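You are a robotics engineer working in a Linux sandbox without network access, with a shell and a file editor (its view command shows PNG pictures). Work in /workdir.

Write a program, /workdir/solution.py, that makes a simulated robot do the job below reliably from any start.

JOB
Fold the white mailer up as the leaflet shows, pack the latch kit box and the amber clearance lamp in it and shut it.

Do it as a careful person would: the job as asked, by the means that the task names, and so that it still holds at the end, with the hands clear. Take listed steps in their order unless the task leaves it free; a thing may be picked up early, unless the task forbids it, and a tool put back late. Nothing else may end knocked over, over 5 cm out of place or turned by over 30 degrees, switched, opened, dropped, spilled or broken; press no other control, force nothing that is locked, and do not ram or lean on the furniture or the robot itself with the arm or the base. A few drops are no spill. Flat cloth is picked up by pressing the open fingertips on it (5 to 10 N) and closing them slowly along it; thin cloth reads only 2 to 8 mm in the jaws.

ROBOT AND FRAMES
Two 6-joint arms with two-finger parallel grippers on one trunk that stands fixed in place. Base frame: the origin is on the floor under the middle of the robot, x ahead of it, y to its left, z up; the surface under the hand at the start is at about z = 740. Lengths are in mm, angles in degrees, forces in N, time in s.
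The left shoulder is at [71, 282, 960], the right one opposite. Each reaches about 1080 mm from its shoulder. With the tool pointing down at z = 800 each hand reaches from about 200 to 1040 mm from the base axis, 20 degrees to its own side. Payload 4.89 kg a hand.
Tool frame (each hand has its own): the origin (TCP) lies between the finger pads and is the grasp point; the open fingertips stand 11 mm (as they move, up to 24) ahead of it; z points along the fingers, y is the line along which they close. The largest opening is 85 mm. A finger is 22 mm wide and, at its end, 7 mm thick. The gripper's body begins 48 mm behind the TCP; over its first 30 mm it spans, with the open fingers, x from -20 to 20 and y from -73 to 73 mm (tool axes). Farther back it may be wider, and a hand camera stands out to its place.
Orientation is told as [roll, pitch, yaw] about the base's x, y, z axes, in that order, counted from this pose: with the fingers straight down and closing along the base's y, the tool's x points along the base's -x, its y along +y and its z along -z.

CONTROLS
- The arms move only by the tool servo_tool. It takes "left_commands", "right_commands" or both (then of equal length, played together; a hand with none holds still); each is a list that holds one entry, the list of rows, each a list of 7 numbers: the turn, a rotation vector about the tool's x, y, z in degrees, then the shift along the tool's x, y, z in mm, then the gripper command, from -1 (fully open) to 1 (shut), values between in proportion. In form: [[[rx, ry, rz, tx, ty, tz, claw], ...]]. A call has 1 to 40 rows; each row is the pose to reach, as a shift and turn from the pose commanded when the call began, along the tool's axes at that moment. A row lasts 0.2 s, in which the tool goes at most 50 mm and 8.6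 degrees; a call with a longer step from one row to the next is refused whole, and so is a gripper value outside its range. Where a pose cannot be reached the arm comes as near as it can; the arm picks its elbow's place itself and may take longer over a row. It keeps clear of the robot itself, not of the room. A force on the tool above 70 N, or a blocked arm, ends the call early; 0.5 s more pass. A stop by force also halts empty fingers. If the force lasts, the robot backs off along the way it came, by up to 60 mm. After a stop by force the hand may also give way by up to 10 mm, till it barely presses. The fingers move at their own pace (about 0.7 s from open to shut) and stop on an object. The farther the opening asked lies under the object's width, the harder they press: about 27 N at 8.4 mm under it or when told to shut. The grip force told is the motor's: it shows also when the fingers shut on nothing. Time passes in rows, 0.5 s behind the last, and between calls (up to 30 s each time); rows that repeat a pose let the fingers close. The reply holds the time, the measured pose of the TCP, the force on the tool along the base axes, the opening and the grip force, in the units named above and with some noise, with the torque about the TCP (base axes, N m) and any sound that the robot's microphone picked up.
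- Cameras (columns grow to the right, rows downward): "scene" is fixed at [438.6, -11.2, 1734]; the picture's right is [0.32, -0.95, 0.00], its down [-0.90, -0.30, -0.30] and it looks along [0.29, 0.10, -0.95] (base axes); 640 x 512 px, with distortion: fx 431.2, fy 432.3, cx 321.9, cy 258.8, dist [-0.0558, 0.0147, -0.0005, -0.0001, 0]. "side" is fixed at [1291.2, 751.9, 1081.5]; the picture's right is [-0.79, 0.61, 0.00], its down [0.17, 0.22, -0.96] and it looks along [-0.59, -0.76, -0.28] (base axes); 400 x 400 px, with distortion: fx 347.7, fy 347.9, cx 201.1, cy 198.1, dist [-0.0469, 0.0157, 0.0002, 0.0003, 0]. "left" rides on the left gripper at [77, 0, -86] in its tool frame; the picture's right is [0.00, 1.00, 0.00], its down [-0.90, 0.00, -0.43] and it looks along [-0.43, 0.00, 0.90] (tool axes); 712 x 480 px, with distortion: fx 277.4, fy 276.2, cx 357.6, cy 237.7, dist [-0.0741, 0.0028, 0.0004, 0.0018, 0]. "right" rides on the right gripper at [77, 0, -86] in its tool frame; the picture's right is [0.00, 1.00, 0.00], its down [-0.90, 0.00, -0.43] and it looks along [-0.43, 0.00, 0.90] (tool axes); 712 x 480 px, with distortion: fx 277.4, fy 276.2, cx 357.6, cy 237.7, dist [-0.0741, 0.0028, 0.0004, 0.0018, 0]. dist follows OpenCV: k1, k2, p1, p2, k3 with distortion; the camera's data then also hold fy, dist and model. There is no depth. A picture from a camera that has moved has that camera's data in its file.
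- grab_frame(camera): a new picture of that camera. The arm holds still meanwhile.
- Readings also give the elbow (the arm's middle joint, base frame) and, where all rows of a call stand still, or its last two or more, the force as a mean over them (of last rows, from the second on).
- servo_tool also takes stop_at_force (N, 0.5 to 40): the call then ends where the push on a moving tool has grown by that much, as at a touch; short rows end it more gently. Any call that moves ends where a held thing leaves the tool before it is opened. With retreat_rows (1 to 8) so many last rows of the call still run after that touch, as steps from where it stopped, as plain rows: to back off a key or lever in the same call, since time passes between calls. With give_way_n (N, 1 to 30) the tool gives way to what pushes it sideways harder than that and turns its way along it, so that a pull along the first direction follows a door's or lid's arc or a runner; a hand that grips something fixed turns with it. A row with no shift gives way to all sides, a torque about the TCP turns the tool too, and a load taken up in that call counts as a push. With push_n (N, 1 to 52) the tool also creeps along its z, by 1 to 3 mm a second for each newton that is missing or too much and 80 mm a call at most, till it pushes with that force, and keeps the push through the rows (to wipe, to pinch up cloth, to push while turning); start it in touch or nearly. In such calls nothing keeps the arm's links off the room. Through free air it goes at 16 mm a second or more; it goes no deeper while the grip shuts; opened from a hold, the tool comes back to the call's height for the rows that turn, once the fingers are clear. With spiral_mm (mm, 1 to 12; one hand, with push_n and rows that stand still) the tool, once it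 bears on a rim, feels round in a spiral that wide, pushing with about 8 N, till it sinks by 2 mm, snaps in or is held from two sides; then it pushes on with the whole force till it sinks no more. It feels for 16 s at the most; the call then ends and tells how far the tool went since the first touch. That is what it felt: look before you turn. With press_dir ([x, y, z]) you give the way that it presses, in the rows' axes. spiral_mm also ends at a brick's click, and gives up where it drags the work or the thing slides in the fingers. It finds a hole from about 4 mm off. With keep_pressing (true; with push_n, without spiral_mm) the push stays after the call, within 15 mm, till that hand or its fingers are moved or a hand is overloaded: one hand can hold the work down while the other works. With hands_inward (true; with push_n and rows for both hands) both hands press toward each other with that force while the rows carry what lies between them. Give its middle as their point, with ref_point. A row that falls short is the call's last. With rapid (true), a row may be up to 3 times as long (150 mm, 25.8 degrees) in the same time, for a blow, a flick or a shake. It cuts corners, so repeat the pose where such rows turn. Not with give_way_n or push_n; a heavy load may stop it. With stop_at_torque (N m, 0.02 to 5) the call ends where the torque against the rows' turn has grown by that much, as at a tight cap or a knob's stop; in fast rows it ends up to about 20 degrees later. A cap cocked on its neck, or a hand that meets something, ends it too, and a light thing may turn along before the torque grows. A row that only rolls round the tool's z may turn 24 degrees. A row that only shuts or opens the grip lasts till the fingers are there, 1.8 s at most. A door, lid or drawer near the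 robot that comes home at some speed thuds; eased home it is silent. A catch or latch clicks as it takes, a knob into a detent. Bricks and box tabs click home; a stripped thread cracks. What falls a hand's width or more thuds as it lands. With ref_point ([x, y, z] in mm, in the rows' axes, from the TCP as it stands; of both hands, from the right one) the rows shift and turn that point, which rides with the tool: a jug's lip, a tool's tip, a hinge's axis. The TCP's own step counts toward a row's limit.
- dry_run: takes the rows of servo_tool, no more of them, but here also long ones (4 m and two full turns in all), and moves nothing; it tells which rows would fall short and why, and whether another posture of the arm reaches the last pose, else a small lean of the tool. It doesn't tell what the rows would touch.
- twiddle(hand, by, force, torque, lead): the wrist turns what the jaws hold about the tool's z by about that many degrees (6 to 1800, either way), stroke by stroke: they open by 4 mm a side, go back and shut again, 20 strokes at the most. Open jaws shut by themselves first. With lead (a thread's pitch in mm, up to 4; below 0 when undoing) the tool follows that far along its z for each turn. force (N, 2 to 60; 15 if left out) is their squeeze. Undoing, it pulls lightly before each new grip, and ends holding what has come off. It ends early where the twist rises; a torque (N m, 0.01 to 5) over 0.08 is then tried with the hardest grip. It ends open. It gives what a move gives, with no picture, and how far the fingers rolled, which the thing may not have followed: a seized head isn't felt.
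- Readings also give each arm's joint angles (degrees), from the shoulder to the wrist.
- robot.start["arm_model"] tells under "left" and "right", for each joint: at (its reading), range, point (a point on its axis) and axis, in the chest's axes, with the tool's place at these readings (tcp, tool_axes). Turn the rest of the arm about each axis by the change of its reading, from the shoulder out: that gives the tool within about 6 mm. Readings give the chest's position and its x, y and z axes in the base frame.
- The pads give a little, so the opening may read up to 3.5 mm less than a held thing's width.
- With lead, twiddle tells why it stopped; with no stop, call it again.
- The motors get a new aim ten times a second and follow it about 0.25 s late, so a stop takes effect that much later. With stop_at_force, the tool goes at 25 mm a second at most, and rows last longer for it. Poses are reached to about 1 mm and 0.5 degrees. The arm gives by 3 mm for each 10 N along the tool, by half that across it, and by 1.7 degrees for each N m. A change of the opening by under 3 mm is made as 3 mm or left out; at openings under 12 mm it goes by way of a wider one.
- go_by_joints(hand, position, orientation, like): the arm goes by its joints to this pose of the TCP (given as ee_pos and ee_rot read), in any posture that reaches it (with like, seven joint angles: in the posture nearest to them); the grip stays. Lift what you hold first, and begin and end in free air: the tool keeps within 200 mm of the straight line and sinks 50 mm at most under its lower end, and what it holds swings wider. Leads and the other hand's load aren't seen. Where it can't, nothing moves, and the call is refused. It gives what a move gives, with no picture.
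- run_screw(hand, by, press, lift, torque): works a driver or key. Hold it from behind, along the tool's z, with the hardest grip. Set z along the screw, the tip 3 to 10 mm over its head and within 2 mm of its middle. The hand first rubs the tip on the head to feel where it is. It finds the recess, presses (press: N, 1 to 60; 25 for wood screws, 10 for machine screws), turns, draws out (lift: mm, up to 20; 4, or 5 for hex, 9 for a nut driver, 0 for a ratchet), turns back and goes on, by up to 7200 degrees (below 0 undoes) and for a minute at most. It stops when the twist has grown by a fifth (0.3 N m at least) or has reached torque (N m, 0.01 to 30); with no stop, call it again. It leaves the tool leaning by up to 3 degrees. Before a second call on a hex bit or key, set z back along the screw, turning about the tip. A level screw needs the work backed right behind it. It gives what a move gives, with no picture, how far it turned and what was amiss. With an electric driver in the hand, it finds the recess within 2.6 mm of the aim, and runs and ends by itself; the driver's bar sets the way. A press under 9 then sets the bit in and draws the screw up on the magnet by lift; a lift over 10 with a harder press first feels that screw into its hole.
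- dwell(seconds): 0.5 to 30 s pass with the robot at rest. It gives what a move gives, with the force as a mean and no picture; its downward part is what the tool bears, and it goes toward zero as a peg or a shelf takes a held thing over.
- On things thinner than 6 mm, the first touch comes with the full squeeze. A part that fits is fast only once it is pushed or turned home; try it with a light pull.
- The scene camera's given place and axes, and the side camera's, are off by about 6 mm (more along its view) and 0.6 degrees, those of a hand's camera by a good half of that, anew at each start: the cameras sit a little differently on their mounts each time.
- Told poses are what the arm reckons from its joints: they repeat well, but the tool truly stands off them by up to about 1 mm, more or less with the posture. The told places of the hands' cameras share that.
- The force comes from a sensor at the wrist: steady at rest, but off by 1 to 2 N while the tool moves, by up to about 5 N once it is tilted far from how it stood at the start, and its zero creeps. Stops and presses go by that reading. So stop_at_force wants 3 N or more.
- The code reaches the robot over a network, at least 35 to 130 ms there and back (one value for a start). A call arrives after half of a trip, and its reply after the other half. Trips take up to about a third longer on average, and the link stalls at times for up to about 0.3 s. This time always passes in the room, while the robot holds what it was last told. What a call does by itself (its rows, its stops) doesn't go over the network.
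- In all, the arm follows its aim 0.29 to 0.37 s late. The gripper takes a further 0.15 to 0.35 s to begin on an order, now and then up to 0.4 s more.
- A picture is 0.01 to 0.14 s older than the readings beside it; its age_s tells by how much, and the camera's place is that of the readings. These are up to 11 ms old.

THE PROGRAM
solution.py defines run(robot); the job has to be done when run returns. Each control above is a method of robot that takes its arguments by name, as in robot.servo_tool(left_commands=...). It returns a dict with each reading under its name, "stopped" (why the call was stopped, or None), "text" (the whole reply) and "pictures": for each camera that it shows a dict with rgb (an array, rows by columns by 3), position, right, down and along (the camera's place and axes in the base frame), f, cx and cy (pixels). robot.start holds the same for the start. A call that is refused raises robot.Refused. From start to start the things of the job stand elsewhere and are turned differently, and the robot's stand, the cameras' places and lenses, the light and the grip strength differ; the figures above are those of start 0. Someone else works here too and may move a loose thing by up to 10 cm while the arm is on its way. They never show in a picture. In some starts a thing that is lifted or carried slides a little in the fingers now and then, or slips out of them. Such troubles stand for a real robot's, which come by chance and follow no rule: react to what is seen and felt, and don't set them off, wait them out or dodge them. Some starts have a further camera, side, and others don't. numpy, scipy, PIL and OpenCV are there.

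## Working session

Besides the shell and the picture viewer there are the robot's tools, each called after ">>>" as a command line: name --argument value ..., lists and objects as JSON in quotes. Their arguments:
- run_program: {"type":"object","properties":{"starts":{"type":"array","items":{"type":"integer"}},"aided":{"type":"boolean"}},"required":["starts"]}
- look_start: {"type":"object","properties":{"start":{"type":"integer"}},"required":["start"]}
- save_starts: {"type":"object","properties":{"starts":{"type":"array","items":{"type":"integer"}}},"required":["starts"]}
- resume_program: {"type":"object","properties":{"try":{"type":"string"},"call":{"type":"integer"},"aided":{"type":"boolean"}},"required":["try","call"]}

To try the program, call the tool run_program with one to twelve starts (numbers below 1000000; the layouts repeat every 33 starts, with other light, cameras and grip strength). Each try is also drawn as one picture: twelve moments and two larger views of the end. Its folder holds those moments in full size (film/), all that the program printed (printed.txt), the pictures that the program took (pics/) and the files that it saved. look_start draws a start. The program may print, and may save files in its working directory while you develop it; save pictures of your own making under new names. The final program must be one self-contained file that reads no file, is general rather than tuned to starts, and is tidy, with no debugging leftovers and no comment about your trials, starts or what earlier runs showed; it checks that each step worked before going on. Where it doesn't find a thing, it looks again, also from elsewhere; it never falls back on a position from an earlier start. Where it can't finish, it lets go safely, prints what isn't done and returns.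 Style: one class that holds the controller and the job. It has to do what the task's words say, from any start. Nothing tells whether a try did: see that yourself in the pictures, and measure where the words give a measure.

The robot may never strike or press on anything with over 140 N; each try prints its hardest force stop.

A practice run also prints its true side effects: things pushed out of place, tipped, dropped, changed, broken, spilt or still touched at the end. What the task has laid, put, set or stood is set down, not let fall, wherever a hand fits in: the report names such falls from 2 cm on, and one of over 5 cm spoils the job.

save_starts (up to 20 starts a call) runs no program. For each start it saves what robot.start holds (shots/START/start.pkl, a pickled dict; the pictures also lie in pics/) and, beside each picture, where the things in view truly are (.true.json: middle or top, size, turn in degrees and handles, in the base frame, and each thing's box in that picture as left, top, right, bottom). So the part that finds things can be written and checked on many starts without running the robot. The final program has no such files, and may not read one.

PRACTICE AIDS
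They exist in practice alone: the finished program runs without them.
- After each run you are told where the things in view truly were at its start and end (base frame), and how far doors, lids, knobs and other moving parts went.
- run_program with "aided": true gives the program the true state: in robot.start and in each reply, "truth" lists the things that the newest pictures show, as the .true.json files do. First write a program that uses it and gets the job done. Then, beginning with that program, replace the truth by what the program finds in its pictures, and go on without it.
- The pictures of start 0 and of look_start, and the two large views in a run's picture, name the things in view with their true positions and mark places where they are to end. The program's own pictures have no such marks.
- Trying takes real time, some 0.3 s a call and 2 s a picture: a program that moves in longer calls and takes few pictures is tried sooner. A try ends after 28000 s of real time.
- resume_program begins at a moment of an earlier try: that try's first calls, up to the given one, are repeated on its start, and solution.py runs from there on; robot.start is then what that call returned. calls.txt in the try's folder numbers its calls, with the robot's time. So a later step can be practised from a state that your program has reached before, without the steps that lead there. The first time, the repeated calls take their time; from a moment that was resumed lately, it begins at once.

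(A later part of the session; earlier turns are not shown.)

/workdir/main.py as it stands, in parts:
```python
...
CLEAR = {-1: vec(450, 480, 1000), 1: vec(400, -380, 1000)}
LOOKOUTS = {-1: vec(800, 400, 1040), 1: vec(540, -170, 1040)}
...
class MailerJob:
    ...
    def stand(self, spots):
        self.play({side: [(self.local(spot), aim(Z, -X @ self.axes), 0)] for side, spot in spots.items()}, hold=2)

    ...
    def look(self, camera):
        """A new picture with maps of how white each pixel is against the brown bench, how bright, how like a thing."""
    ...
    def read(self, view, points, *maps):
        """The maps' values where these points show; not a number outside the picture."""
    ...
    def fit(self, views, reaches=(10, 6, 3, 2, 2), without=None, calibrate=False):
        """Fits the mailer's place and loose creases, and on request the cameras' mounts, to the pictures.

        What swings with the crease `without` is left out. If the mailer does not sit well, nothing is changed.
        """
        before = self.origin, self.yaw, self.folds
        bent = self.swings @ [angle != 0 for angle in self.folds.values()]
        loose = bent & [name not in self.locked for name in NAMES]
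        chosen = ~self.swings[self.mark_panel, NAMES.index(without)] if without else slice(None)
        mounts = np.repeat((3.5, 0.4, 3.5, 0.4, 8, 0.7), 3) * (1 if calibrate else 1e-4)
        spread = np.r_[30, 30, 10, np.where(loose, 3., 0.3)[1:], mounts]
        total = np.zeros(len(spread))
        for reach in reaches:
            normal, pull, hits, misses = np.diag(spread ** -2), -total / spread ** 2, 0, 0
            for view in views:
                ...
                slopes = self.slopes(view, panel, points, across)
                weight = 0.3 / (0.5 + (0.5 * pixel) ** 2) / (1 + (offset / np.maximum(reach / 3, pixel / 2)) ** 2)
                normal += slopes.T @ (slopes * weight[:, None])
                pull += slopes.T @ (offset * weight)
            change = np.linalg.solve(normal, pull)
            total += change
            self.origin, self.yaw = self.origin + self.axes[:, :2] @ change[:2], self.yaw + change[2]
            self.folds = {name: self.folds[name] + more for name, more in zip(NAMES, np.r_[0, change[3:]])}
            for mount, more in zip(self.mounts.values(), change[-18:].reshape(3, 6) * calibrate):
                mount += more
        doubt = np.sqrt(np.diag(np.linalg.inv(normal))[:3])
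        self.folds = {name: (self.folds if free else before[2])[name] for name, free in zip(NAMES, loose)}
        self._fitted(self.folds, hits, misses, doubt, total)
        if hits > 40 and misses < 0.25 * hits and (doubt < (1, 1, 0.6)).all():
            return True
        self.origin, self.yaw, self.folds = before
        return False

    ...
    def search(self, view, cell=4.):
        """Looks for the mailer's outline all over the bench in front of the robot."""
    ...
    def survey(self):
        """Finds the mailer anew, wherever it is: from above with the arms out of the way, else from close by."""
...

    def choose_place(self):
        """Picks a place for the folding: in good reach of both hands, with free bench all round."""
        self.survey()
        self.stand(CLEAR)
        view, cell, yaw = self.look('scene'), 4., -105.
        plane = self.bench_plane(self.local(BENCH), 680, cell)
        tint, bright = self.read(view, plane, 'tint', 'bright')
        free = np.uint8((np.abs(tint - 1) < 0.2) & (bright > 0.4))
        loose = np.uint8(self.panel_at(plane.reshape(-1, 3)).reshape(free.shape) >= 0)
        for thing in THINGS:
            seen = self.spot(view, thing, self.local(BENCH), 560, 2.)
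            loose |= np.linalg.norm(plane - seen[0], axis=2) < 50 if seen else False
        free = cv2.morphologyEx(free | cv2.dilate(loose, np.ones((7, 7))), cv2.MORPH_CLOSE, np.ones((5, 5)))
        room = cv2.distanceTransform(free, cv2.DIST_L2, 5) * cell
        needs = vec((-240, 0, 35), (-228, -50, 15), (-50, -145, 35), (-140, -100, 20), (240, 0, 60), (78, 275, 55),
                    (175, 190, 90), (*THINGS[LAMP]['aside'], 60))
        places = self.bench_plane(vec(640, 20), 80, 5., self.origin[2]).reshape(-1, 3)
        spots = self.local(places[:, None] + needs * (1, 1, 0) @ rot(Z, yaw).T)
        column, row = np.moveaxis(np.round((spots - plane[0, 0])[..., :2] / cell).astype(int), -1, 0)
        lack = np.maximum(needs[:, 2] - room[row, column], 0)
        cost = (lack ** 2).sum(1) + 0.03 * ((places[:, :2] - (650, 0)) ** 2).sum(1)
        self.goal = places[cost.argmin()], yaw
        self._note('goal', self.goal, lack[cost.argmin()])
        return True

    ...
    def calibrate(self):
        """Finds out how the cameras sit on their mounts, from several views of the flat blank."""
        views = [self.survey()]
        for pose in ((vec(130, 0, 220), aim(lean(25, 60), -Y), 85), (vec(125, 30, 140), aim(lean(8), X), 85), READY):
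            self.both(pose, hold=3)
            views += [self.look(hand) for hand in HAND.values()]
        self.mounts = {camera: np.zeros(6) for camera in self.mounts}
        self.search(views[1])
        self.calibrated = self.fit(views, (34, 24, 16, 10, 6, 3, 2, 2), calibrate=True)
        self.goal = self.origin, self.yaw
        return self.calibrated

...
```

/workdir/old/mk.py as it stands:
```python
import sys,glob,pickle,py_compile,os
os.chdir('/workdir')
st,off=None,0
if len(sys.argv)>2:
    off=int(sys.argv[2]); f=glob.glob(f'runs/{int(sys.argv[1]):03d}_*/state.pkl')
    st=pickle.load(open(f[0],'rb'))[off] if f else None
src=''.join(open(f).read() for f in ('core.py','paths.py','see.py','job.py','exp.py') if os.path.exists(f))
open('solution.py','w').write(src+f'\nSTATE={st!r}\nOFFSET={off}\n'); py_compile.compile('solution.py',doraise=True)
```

```bash
cd /workdir && python3 - <<'E'
s=open('main.py').read()
def rep(a,b):
    global s
    assert s.count(a)==1,(s.count(a),a); s=s.replace(a,b)
rep("""        before = self.origin, self.yaw, self.folds
        bent""","""        before = self.origin, self.yaw, self.folds, self.mounts
        bent""")
rep("""            for mount, more in zip(self.mounts.values(), change[-18:].reshape(3, 6) * calibrate):
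                mount += more
""","""            self.mounts = {camera: self.mounts[camera] + more
                           for camera, more in zip(self.mounts, change[-18:].reshape(3, 6) * calibrate)}
""")
rep("        self.origin, self.yaw, self.folds = before\n","        self.origin, self.yaw, self.folds, self.mounts = before\n")
rep("""    def choose_place(self):
        \"\"\"Picks a place for the folding: in good reach of both hands, with free bench all round.\"\"\"
        self.survey()
        self.stand(CLEAR)
""","""    def align(self, views):
        \"\"\"Finds out how the cameras sit on their mounts, from a survey of the flat blank and close views of it.\"\"\"
        self.mounts = {camera: np.zeros(6) for camera in self.mounts}
        self.search(views[1])
        return self.fit(views, (34, 24, 16, 10, 6, 3, 2, 2), calibrate=True)

    def choose_place(self):
        \"\"\"Picks a place for the folding: in good reach of both hands, with free bench all round.\"\"\"
        overview = self.survey()
        self.stand(LOOKOUTS)
        if not self.align([overview, self.look('left'), self.look('right')]):
            self.survey()
        self.stand(CLEAR)
""")
rep("""        \"\"\"Finds out how the cameras sit on their mounts, from several views of the flat blank.\"\"\"
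""","""        \"\"\"Aligns the cameras finely, from the poses in which they will watch the folding.\"\"\"
""")
rep("""        self.mounts = {camera: np.zeros(6) for camera in self.mounts}
        self.search(views[1])
        self.calibrated = self.fit(views, (34, 24, 16, 10, 6, 3, 2, 2), calibrate=True)
""","""        self.calibrated = self.align(views)
""")
open('main.py','w').write(s)
E
awk 'length>120 && !/self\._/' main.py; python3 mk.py to="check the cameras"
```

```text
(no output)
```

>>> run_program --starts '[2091,2264,29,16]' --aided true

```text
start 2091: the program ran to its end; ended at 158 s after 97 calls; force stops 0; side effects: none; picture: runs/076_start2091/film.png
truly, at the start (base frame, mm): white mailer middle [772.0, 226.0, 741.0], turned -150.0 degrees; latch kit box middle [985.0, 411.0, 749.0], turned -145.0 degrees; white mailer inside top [774.0, 223.0, 743.0], turned -150.0 degrees; amber clearance lamp middle [537.0, -71.0, 749.0], turned -135.0 degrees; white mailer right inner wall middle [605.0, 128.0, 741.0], turned to 0.0 degrees (shut 90.0, open 0.0); brown bullet plug middle [656.0, -301.0, 746.0], turned 45.0 degrees; white mailer right front ear middle [632.0, 241.0, 741.0], turned to -0.0 degrees (shut 90.0, open 0.0); white mailer right lid wing middle [768.0, 26.0, 741.0], turned to 0.0 degrees (shut 90.0, open 0.0); white mailer right back ear middle [717.0, 96.0, 741.0], turned to 0.0 degrees (shut 90.0, open 0.0); white mailer right wall top middle [634.0, 145.0, 741.0], turned to 0.0 degrees (shut 90.0, open 0.0); brown bullet plug middle [634.0, -324.0, 746.0], turned 45.0 degrees; white mailer front wall middle [729.0, 299.0, 741.0], turned to 0.0 degrees (shut 90.0, open 0.0); green bullet plug middle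 [617.0, -340.0, 746.0], turned 45.0 degrees; white mailer right outer wall middle [665.0, 163.0, 741.0], turned to -0.0 degrees (shut 90.0, open 0.0); green bullet plug middle [595.0, -363.0, 746.0], turned 45.0 degrees; white mailer left front ear middle [828.0, 356.0, 741.0], turned to -0.0 degrees (shut 90.0, open 0.0)
truly, at the end (base frame, mm): white mailer middle [628.0, 37.0, 742.0], turned -107.0 degrees; latch kit box middle [985.0, 411.0, 749.0], turned -145.0 degrees; white mailer inside top [632.0, 36.0, 743.0], turned -107.0 degrees; amber clearance lamp middle [390.0, -101.0, 749.0], turned -139.0 degrees; white mailer left wall top middle [675.0, 190.0, 742.0], turned to 0.0 degrees (shut 90.0, open 0.0); white mailer left inner wall middle [685.0, 222.0, 742.0], turned to 0.0 degrees (shut 90.0, open 0.0); white mailer right inner wall middle [571.0, -148.0, 742.0], turned to 0.0 degrees (shut 90.0, open 0.0); white mailer left outer wall middle [665.0, 156.0, 742.0], turned to 0.0 degrees (shut 90.0, open 0.0); white mailer left front ear middle [581.0, 170.0, 742.0], turned to 0.0 degrees (shut 90.0, open 0.0); white mailer right wall top middle [581.0, -116.0, 742.0], turned to -0.0 degrees (shut 90.0, open 0.0); white mailer right outer wall middle [591.0, -82.0, 742.0], turned to 0.0 degrees (shut 90.0, open 0.0); white mailer right front ear middle [514.0, -47.0, 742.0], turned to 0.0 degrees (shut 90.0, open 0.0); white mailer left back ear middle [742.0, 121.0, 742.0], turned to 0.1 degrees (shut 90.0, open 0.0); white mailer right back ear middle [675.0, -97.0, 742.0], turned to -0.0 degrees (shut 90.0, open 0.0); white mailer front wall middle [546.0, 62.0, 742.0], turned to 0.2 degrees (shut 90.0, open 0.0); brown bullet plug middle [656.0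, -301.0, 746.0], turned 45.0 degrees
truly, parts that move: white mailer right inner wall turns from 90 (shut) to 0 (open) degrees: 0 at the start, 0 to 0 on the way, 0 at the end; white mailer right front ear turns from 90 (shut) to 0 (open) degrees: -0 at the start, -0 to -0 on the way, 0 at the end; white mailer right lid wing turns from 90 (shut) to 0 (open) degrees: 0 at the start, -0.2 to 0 on the way, -0 at the end; white mailer right back ear turns from 90 (shut) to 0 (open) degrees: 0 at the start, -0.1 to 0.3 on the way, -0 at the end; white mailer right wall top turns from 90 (shut) to 0 (open) degrees: 0 at the start, 0 to 0 on the way, -0 at the end; white mailer front wall turns from 90 (shut) to 0 (open) degrees: 0 at the start, 0 to 0.2 on the way, 0.2 at the end; white mailer right outer wall turns from 90 (shut) to 0 (open) degrees: -0 at the start, -0 to 0.1 on the way, 0 at the end; white mailer left front ear turns from 90 (shut) to 0 (open) degrees: -0 at the start, -0 to 0.1 on the way, 0 at the end
The mailer is folded, packed and shut.

start 2264: the program ran to its end; ended at 171 s after 106 calls; force stops 0; side effects: none; picture: runs/076_start2264/film.png
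truly, at the start (base frame, mm): white mailer middle [734.0, 103.0, 741.0], turned 171.0 degrees; latch kit box middle [967.0, 336.0, 749.0], turned -128.0 degrees; white mailer inside top [733.0, 99.0, 743.0], turned 171.0 degrees; amber clearance lamp middle [505.0, -126.0, 749.0], turned -148.0 degrees; white mailer tuck flap middle [693.0, -144.0, 741.0], turned to -0.0 degrees (shut 90.0, open 0.0); white mailer right front ear middle [635.0, 204.0, 741.0], turned to -0.0 degrees (shut 90.0, open 0.0); white mailer right lid wing middle [602.0, -48.0, 741.0], turned to 0.0 degrees (shut 90.0, open 0.0); white mailer lid middle [706.0, -65.0, 741.0], turned to -0.0 degrees (shut 90.0, open 0.0); white mailer front wall middle [747.0, 187.0, 741.0], turned to 0.0 degrees (shut 90.0, open 0.0); brown bullet plug middle [656.0, -372.0, 746.0], turned 45.0 degrees; white mailer left lid wing middle [810.0, -82.0, 741.0], turned to 0.0 degrees (shut 90.0, open 0.0); white mailer right wall top middle [576.0, 129.0, 741.0], turned to 0.0 degrees (shut 90.0, open 0.0); white mailer right outer wall middle [610.0, 123.0, 741.0], turned to -0.0 degrees (shut 90.0, open 0.0); brown bullet plug middle [634.0, -395.0, 746.0], turned 45.0 degrees; white mailer right inner wall middle [542.0, 134.0, 741.0], turned to 0.0 degrees (shut 90.0, open 0.0); white mailer right back ear middle [608.0, 38.0, 741.0], turned to 0.0 degrees (shut 90.0, open 0.0)
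truly, at the end (base frame, mm): white mailer middle [656.0, 7.0, 742.0], turned -107.0 degrees; latch kit box middle [967.0, 336.0, 749.0], turned -128.0 degrees; white mailer inside top [660.0, 6.0, 743.0], turned -107.0 degrees; amber clearance lamp middle [413.0, -107.0, 749.0], turned -137.0 degrees; white mailer left inner wall middle [712.0, 193.0, 742.0], turned to 0.0 degrees (shut 90.0, open 0.0); white mailer right inner wall middle [600.0, -179.0, 742.0], turned to -0.0 degrees (shut 90.0, open 0.0); white mailer left wall top middle [702.0, 160.0, 742.0], turned to 0.2 degrees (shut 90.0, open 0.0); white mailer right wall top middle [610.0, -146.0, 742.0], turned to -0.0 degrees (shut 90.0, open 0.0); white mailer left front ear middle [608.0, 140.0, 742.0], turned to 0.2 degrees (shut 90.0, open 0.0); white mailer right front ear middle [543.0, -78.0, 742.0], turned to 0.3 degrees (shut 90.0, open 0.0); white mailer left outer wall middle [692.0, 127.0, 742.0], turned to 0.0 degrees (shut 90.0, open 0.0); white mailer right outer wall middle [620.0, -113.0, 742.0], turned to 0.0 degrees (shut 90.0, open 0.0); white mailer left back ear middle [769.0, 92.0, 742.0], turned to 0.1 degrees (shut 90.0, open 0.0); white mailer right back ear middle [704.0, -126.0, 742.0], turned to -0.0 degrees (shut 90.0, open 0.0); white mailer front wall middle [574.0, 31.0, 742.0], turned to 0.0 degrees (shut 90.0, open 0.0); brown bullet plug middle [656.0, -372.0, 746.0], turned 45.0 degrees
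truly, parts that move: white mailer tuck flap turns from 90 (shut) to 0 (open) degrees: -0 at the start, -0 to 0.2 on the way, 0.2 at the end; white mailer right front ear turns from 90 (shut) to 0 (open) degrees: -0 at the start, -0 to 0.3 on the way, 0.3 at the end; white mailer right lid wing turns from 90 (shut) to 0 (open) degrees: 0 at the start, -0.3 to 0.2 on the way, -0 at the end; white mailer lid turns from 90 (shut) to 0 (open) degrees: -0 at the start, -0 to 0.3 on the way, 0.3 at the end; white mailer front wall turns from 90 (shut) to 0 (open) degrees: 0 at the start, 0 to 0 on the way, 0 at the end; white mailer left lid wing turns from 90 (shut) to 0 (open) degrees: 0 at the start, 0 to 0.3 on the way, 0.3 at the end; white mailer right wall top turns from 90 (shut) to 0 (open) degrees: 0 at the start, 0 to 0 on the way, -0 at the end; white mailer right outer wall turns from 90 (shut) to 0 (open) degrees: -0 at the start, -0 to -0 on the way, 0 at the end
Trouble: stopped in row 3 (right hand): the held thing left the tool; the commanded pose is now the measured o
  FAILED clear_lamp ()
The mailer is folded, packed and shut.

start 29: the program ran to its end; ended at 114 s after 71 calls; force stops 0; side effects: none; picture: runs/076_start29/film.png
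truly, at the start (base frame, mm): white mailer middle [711.0, 226.0, 741.0], turned -122.0 degrees; latch kit box middle [1018.0, 436.0, 749.0], turned -141.0 degrees; white mailer inside top [714.0, 224.0, 743.0], turned -122.0 degrees; amber clearance lamp middle [517.0, 9.0, 749.0], turned -130.0 degrees; white mailer right inner wall middle [609.0, 60.0, 741.0], turned to 0.0 degrees (shut 90.0, open 0.0); brown bullet plug middle [656.0, -231.0, 746.0], turned 45.0 degrees; white mailer right wall top middle [627.0, 90.0, 741.0], turned to 0.0 degrees (shut 90.0, open 0.0); brown bullet plug middle [634.0, -253.0, 746.0], turned 45.0 degrees; white mailer right back ear middle [723.0, 85.0, 741.0], turned to 0.0 degrees (shut 90.0, open 0.0); white mailer right lid wing middle [800.0, 47.0, 741.0], turned to 0.0 degrees (shut 90.0, open 0.0); green bullet plug middle [617.0, -270.0, 746.0], turned 45.0 degrees; white mailer right outer wall middle [645.0, 119.0, 741.0], turned to -0.0 degrees (shut 90.0, open 0.0); white mailer front wall middle [638.0, 270.0, 741.0], turned to 0.0 degrees (shut 90.0, open 0.0); green bullet plug middle [595.0, -292.0, 746.0], turned 45.0 degrees; white mailer left front ear middle [699.0, 367.0, 741.0], turned to -0.0 degrees (shut 90.0, open 0.0); white mailer right front ear middle [580.0, 173.0, 741.0], turned to -0.0 degrees (shut 90.0, open 0.0)
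truly, at the end (base frame, mm): white mailer middle [586.0, 48.0, 742.0], turned -106.0 degrees; latch kit box middle [1018.0, 436.0, 749.0], turned -141.0 degrees; white mailer inside top [590.0, 47.0, 743.0], turned -106.0 degrees; amber clearance lamp middle [355.0, -60.0, 749.0], turned -130.0 degrees; white mailer right inner wall middle [534.0, -139.0, 742.0], turned to 0.0 degrees (shut 90.0, open 0.0); white mailer left inner wall middle [639.0, 235.0, 742.0], turned to -0.0 degrees (shut 90.0, open 0.0); white mailer right wall top middle [543.0, -106.0, 742.0], turned to 0.0 degrees (shut 90.0, open 0.0); white mailer left wall top middle [629.0, 202.0, 742.0], turned to 0.3 degrees (shut 90.0, open 0.0); white mailer right outer wall middle [552.0, -72.0, 742.0], turned to 0.0 degrees (shut 90.0, open 0.0); white mailer right front ear middle [474.0, -39.0, 742.0], turned to 0.0 degrees (shut 90.0, open 0.0); white mailer left front ear middle [536.0, 180.0, 742.0], turned to 0.1 degrees (shut 90.0, open 0.0); white mailer left outer wall middle [620.0, 168.0, 742.0], turned to -0.0 degrees (shut 90.0, open 0.0); white mailer right back ear middle [636.0, -84.0, 742.0], turned to 0.0 degrees (shut 90.0, open 0.0); white mailer left back ear middle [698.0, 135.0, 742.0], turned to 0.1 degrees (shut 90.0, open 0.0); green bullet plug middle [617.0, -270.0, 746.0], turned 45.0 degrees; brown bullet plug middle [634.0, -253.0, 746.0], turned 45.0 degrees
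truly, parts that move: white mailer right inner wall turns from 90 (shut) to 0 (open) degrees: 0 at the start, 0 to 0 on the way, 0 at the end; white mailer right wall top turns from 90 (shut) to 0 (open) degrees: 0 at the start, 0 to 0 on the way, 0 at the end; white mailer right back ear turns from 90 (shut) to 0 (open) degrees: 0 at the start, -0.1 to 0.1 on the way, 0 at the end; white mailer right lid wing turns from 90 (shut) to 0 (open) degrees: 0 at the start, 0 to 0 on the way, 0 at the end; white mailer right outer wall turns from 90 (shut) to 0 (open) degrees: -0 at the start, -0 to -0 on the way, 0 at the end; white mailer front wall turns from 90 (shut) to 0 (open) degrees: 0 at the start, 0 to 0.1 on the way, 0.1 at the end; white mailer left front ear turns from 90 (shut) to 0 (open) degrees: -0 at the start, -0 to 0.1 on the way, 0.1 at the end; white mailer right front ear turns from 90 (shut) to 0 (open) degrees: -0 at the start, -0 to -0 on the way, 0 at the end
The mailer is folded, packed and shut.

start 16: the program ran to its end; ended at 123 s after 76 calls; force stops 0; side effects: none; picture: runs/076_start16/film.png
truly, at the start (base frame, mm): white mailer middle [748.0, 136.0, 741.0], turned -156.0 degrees; latch kit box middle [1002.0, 395.0, 749.0], turned -148.0 degrees; white mailer inside top [749.0, 132.0, 743.0], turned -156.0 degrees; amber clearance lamp middle [539.0, -81.0, 749.0], turned -133.0 degrees; brown bullet plug middle [656.0, -301.0, 746.0], turned 45.0 degrees; brown bullet plug middle [634.0, -324.0, 746.0], turned 45.0 degrees; green bullet plug middle [617.0, -340.0, 746.0], turned 45.0 degrees; green bullet plug middle [595.0, -363.0, 746.0], turned 45.0 degrees; white mailer right lid wing middle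 [720.0, -62.0, 741.0], turned to 0.0 degrees (shut 90.0, open 0.0); white mailer right inner wall middle [570.0, 58.0, 741.0], turned to 0.0 degrees (shut 90.0, open 0.0); white mailer right back ear middle [677.0, 13.0, 741.0], turned to 0.0 degrees (shut 90.0, open 0.0); white mailer right wall top middle [601.0, 72.0, 741.0], turned to 0.0 degrees (shut 90.0, open 0.0); white mailer right front ear middle [610.0, 167.0, 741.0], turned to -0.0 degrees (shut 90.0, open 0.0); white mailer right outer wall middle [633.0, 86.0, 741.0], turned to -0.0 degrees (shut 90.0, open 0.0); white mailer front wall middle [714.0, 214.0, 741.0], turned to 0.0 degrees (shut 90.0, open 0.0); brown test lead middle [734.0, -402.0, 742.0]
truly, at the end (base frame, mm): white mailer middle [614.0, 20.0, 742.0], turned -107.0 degrees; latch kit box middle [1002.0, 395.0, 749.0], turned -148.0 degrees; white mailer inside top [618.0, 19.0, 743.0], turned -107.0 degrees; amber clearance lamp middle [388.0, -91.0, 749.0], turned -135.0 degrees; white mailer right inner wall middle [559.0, -166.0, 742.0], turned to -0.0 degrees (shut 90.0, open 0.0); white mailer left inner wall middle [670.0, 206.0, 742.0], turned to -0.0 degrees (shut 90.0, open 0.0); white mailer right wall top middle [569.0, -133.0, 742.0], turned to -0.0 degrees (shut 90.0, open 0.0); white mailer left wall top middle [660.0, 173.0, 742.0], turned to 0.3 degrees (shut 90.0, open 0.0); white mailer right outer wall middle [579.0, -100.0, 742.0], turned to 0.0 degrees (shut 90.0, open 0.0); white mailer right front ear middle [501.0, -65.0, 742.0], turned to 0.1 degrees (shut 90.0, open 0.0); white mailer left outer wall middle [650.0, 140.0, 742.0], turned to -0.0 degrees (shut 90.0, open 0.0); white mailer left front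 ear middle [566.0, 153.0, 742.0], turned to 0.1 degrees (shut 90.0, open 0.0); white mailer right back ear middle [663.0, -113.0, 742.0], turned to -0.0 degrees (shut 90.0, open 0.0); white mailer left back ear middle [727.0, 105.0, 742.0], turned to 0.2 degrees (shut 90.0, open 0.0); white mailer front wall middle [533.0, 44.0, 742.0], turned to 0.1 degrees (shut 90.0, open 0.0); brown bullet plug middle [656.0, -301.0, 746.0], turned 45.0 degrees
truly, parts that move: white mailer right lid wing turns from 90 (shut) to 0 (open) degrees: 0 at the start, 0 to 0 on the way, 0 at the end; white mailer right inner wall turns from 90 (shut) to 0 (open) degrees: 0 at the start, 0 to 0 on the way, -0 at the end; white mailer right back ear turns from 90 (shut) to 0 (open) degrees: 0 at the start, -0.1 to 0.3 on the way, -0 at the end; white mailer right wall top turns from 90 (shut) to 0 (open) degrees: 0 at the start, 0 to 0 on the way, -0 at the end; white mailer right front ear turns from 90 (shut) to 0 (open) degrees: -0 at the start, -0 to 0.1 on the way, 0.1 at the end; white mailer right outer wall turns from 90 (shut) to 0 (open) degrees: -0 at the start, -0 to 0.1 on the way, 0 at the end; white mailer front wall turns from 90 (shut) to 0 (open) degrees: 0 at the start, 0 to 0.1 on the way, 0.1 at the end; white mailer left front ear turns from 90 (shut) to 0 (open) degrees: -0 at the start, -0 to 0.1 on the way, 0.1 at the end
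The mailer is folded, packed and shut.
```

```bash
cd /workdir && for d in runs/076_*; do echo "== $d"; grep -E "fit|mounts|goal|drag |pressed" $d/dev.txt | sed 's/np.float64//g; s/array//g; s/amber clearance //; s/  */ /g; s/F\[[^]]*\] g0.0//g' | cut -c1-140 | grep -vE "fit.*sd [0-9.]+ $"; done
```

```text
== runs/076_start16
 fit [749.9 135.9] -156.4 moved [-3.7 -0.9 0.3] n 1021/0 sd 2.68 ERR [-1.8 1.3] -0.0
 mounts [1.16, 2.89, -2.66, -0.15, 0.2, 0.08] [-1.1, 0.67, -2.86, -0.28, -0.11, -0.01] [-1.05, 4.34, -0.33, -0.81, -0.28, -0.25] 740.0
 goal (([630., 20., 740.]), -105.0) [0. 0. 0. 0. 0. 0. 0. 0.]
 drag [174.9 51.2 0. ] 51.7
 pressed l [-100.4 -41.9 2.9]  r [101.5 123.4 5.3]  
 drag [ 46. -12.6 -0. ] 20.7
 pressed l [-118.7 -12.1 3.9]  r [120.4 92.6 4.5]  
 fit [634.9 20.2] -107.0 moved [-0. 1. 0.8] n 379/0 sd 0.25 ERR [-6.3 19.8] -0.6
 drag [ 1.7 -4.7 0. ] 2.0
 fit [634.9 20.2] -107.0 moved [-0.3 -1.9 -0. ] n 379/0 sd 0.25 ERR [-6.3 19.8] -0.6
 fit [614.4 20.8] -106.5 moved [-2.8 2.3 0.4] n 2287/7 sd 0.12 ERR [-0.8 -0.3] -0.0
 mounts [0.24, -1.28, -4.05, -0.31, 0.38, 0.03] [-0.66, -0.62, -3.08, -0.28, 0.01, -0.08] [-1.31, 4.28, -1.09, -0.86, -0.37, -0.3] 739.90504
== runs/076_start2091
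 fit [778.3 204.6] -149.4 moved [-0.6 -0.3 0.6] n 379/0 sd 0.26 ERR [ 5.7 21.8] 0.3
 fit [775.1 225.8] -149.5 moved [-4.5 6.3 -0.2] n 1080/0 sd 2.73 ERR [-2.3 1.5] 0.0
 mounts [-0.36, 6.7, -3.77, 0.06, 0.0, -0.23] [-0.61, -2.09, -6.65, -0.02, 0.37, -0.25] [0.65, 4.57, -3.68, -0.78, 0.49, 0.03] 740.0
 fit [778.3 204.6] -149.4 moved [-0.5 -1.7 -0. ] n 380/0 sd 0.26 ERR [ 5.7 21.8] 0.2
 goal (([640., 10., 740.]), -105.0) [0. 0. 0. 0. 0. 0. 0. 0.]
 fit [778.3 204.6] -149.4 moved [-0.5 -1.7 0. ] n 380/0 sd 0.26 ERR [ 5.7 21.8] 0.3
 drag [218.2 96.9 0. ] 44.4
 pressed l [-107.5 -32. 4.6]  r [108.9 112. 3.7]  
 fit [640.8 77.2] -126.0 moved [-2. -1.5 -0.6] n 380/0 sd 0.34 ERR [15.9 18.5] 0.4
 drag [54.8 38.8 0. ] 21.0
 pressed l [-118.8 -12.7 4.9]  r [119.1 92.1 3.6]  
 drag [ 1.3 18.9 0. ] 8.1
 pressed l [-123.1 -1.3 5.1]  r [123.5 80.2 3.4]  
 drag [0.7 7.2 0. ] 2.0
 fit [627.2 36.5] -107.3 moved [ 2.6 2.2 -0.2] n 2260/0 sd 0.12 ERR [ 0.7 -0.4] -0.1
 mounts [-0.85, 3.46, -2.6, 0.15, -0.08, -0.12] [-0.81, -5.17, -6.63, 0.09, 0.39, -0.15] [1.97, 5.18, -1.2, -0.73, 0.57, 0.11] 738.593908324
== runs/076_start2264
 fit [731.7 101.6] -189.2 moved [6. 0.6 0.1] n 959/0 sd 2.61 ERR [1.8 1.3] 0.0
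 mounts [-0.5, 0.11, -1.39, 0.18, 0.05, 0.1] [0.47, 2.84, -4.25, -0.37, 0.05, 0.04] [0.59, -2.13, -7.67, -0.15, 0.03, -0.1] 740.0
 goal (([650., 0., 740.]), -105.0) [0. 0. 0. 0. 0. 0. 0. 0.]
 drag [ 64.9 112.6 0. ] 84.3
 pressed l [-40.8 -83.3 3.7]  r [ 41.2 162.8 4.5]  
 drag [36.8 22.7 0. ] 51.9
 pressed l [-100.6 -41.7 4.8]  r [100.6 121. 3.4]  
 drag [23.6 -5.7 0. ] 10.7
 pressed l [-121.8 -2.9 4.4]  r [121.9 81.6 4.1]  
 fit [654.6 4.5] -106.7 moved [ 0.3 1.3 -0. ] n 379/0 sd 0.32 ERR [ 2.6 -0.7] 0.0
 drag [ 5.6 -3.1 0. ] 1.7
 fit [654.6 4.5] -106.7 moved [0.6 0.9 0. ] n 379/0 sd 0.32 ERR [ 2.7 -0.7] 0.0
== runs/076_start29
 fit [719. 229.3] -121.1 moved [-1.6 0.3 -1.1] n 381/0 sd 0.24 ERR [-7. 5.4] 0.2
 fit [709.4 223.6] -121.5 moved [ 1.5 0.2 -0.3] n 1066/0 sd 2.75 ERR [ 2.6 -0. ] 0.1
 mounts [1.41, 0.68, -1.92, 0.14, -0.16, -0.1] [-0.68, -0.51, 2.12, 0.08, -0.37, -0.17] [1.29, -3.58, 0.92, 0.09, 0.45, 0.28] 740.0
 fit [719. 229.3] -121.1 moved [-0.3 -2.5 0. ] n 381/0 sd 0.24 ERR [-7.1 5.4] 0.2
 goal (([595., 50., 740.]), -105.0) [0. 0. 0. 0. 0. 3.8 0. 0. ]
 fit [719. 229.3] -121.1 moved [-0.3 1.5 0. ] n 381/0 sd 0.24 ERR [-7. 5.4] 0.2
 drag [217.6 -13.5 0. ] 16.1
 pressed l [-120.4 -7.6 4.1]  r [120. 85.7 4.4]  
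 fit [617.7 77.5] -103.2 moved [-1.5 1.8 -0. ] n 380/0 sd 0.27 ERR [-4.3 7.8] 0.2
 drag [ 32. -15.9 -0. ] -1.8
 pressed l [-125.7 8.3 4.4]  r [124.4 70.3 4.1]  
 fit [595.2 49.9] -105.3 moved [0.5 1.2 0.9] n 380/0 sd 0.28 ERR [-4.1 8.3] 0.4
 drag [-0. -0.2 0. ] 0.3
 fit [595.2 50. ] -105.3 moved [-1.7 0.5 0. ] n 380/0 sd 0.28 ERR [-4.1 8.3] 0.4
```

```bash
cd /workdir && wc -l main.py solution.py mk.py && cat mk.py
```

```text
  1259 main.py
  1413 solution.py
    20 mk.py
  2692 total
"""mk.py [run[/start] step-prefix] [to=step-prefix] [look] [tries=N] | final"""
import sys,glob,pickle,py_compile,os,re
os.chdir('/workdir')
src=open('main.py').read()
if 'final' in sys.argv:
    src=''.join(l for l in src.splitlines(True) if not l.lstrip().startswith('self._'))
    assert 'self._' not in src
else:
    ns={}; exec(src,ns)
    class R: start=pickle.load(open('shots/0/start.pkl','rb'))
    names=[s[0] for s in ns['MailerJob'](R).plan()]
    full=lambda p:[n for n in names if n.startswith(p)][0]
    a=[x for x in sys.argv[1:] if '=' not in x and x not in('look','lenient','-v')]; kw=dict(x.split('=') for x in sys.argv[1:] if '=' in x)
    st,off,first=None,0,None
    if a:
        r,_,n=a[0].partition('/'); d=glob.glob(f'runs/{int(r):03d}_*{n and "start"+n}')[0]; S=pickle.load(open(d+'/state.pkl','rb'))
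        first=full(a[1]); off,_,st=S[first] if first in S else S['END']
        print('resume',d[5:],off,first)
    src+=open('dev.py').read()+(open(kw['x']).read() if 'x' in kw else '')+f'\nSTATE={st!r}\nOFFSET={off}\nFIRST={first!r}\nLAST={full(kw["to"]) if "to" in kw else None!r}\nLOOK={"look" in sys.argv}\nLENIENT={"lenient" in sys.argv}\nVERBOSE={"-v" in sys.argv}\nTRIES={kw.get("tries",9)}\n'
open('solution.py','w').write(src); py_compile.compile('solution.py',doraise=True)
```

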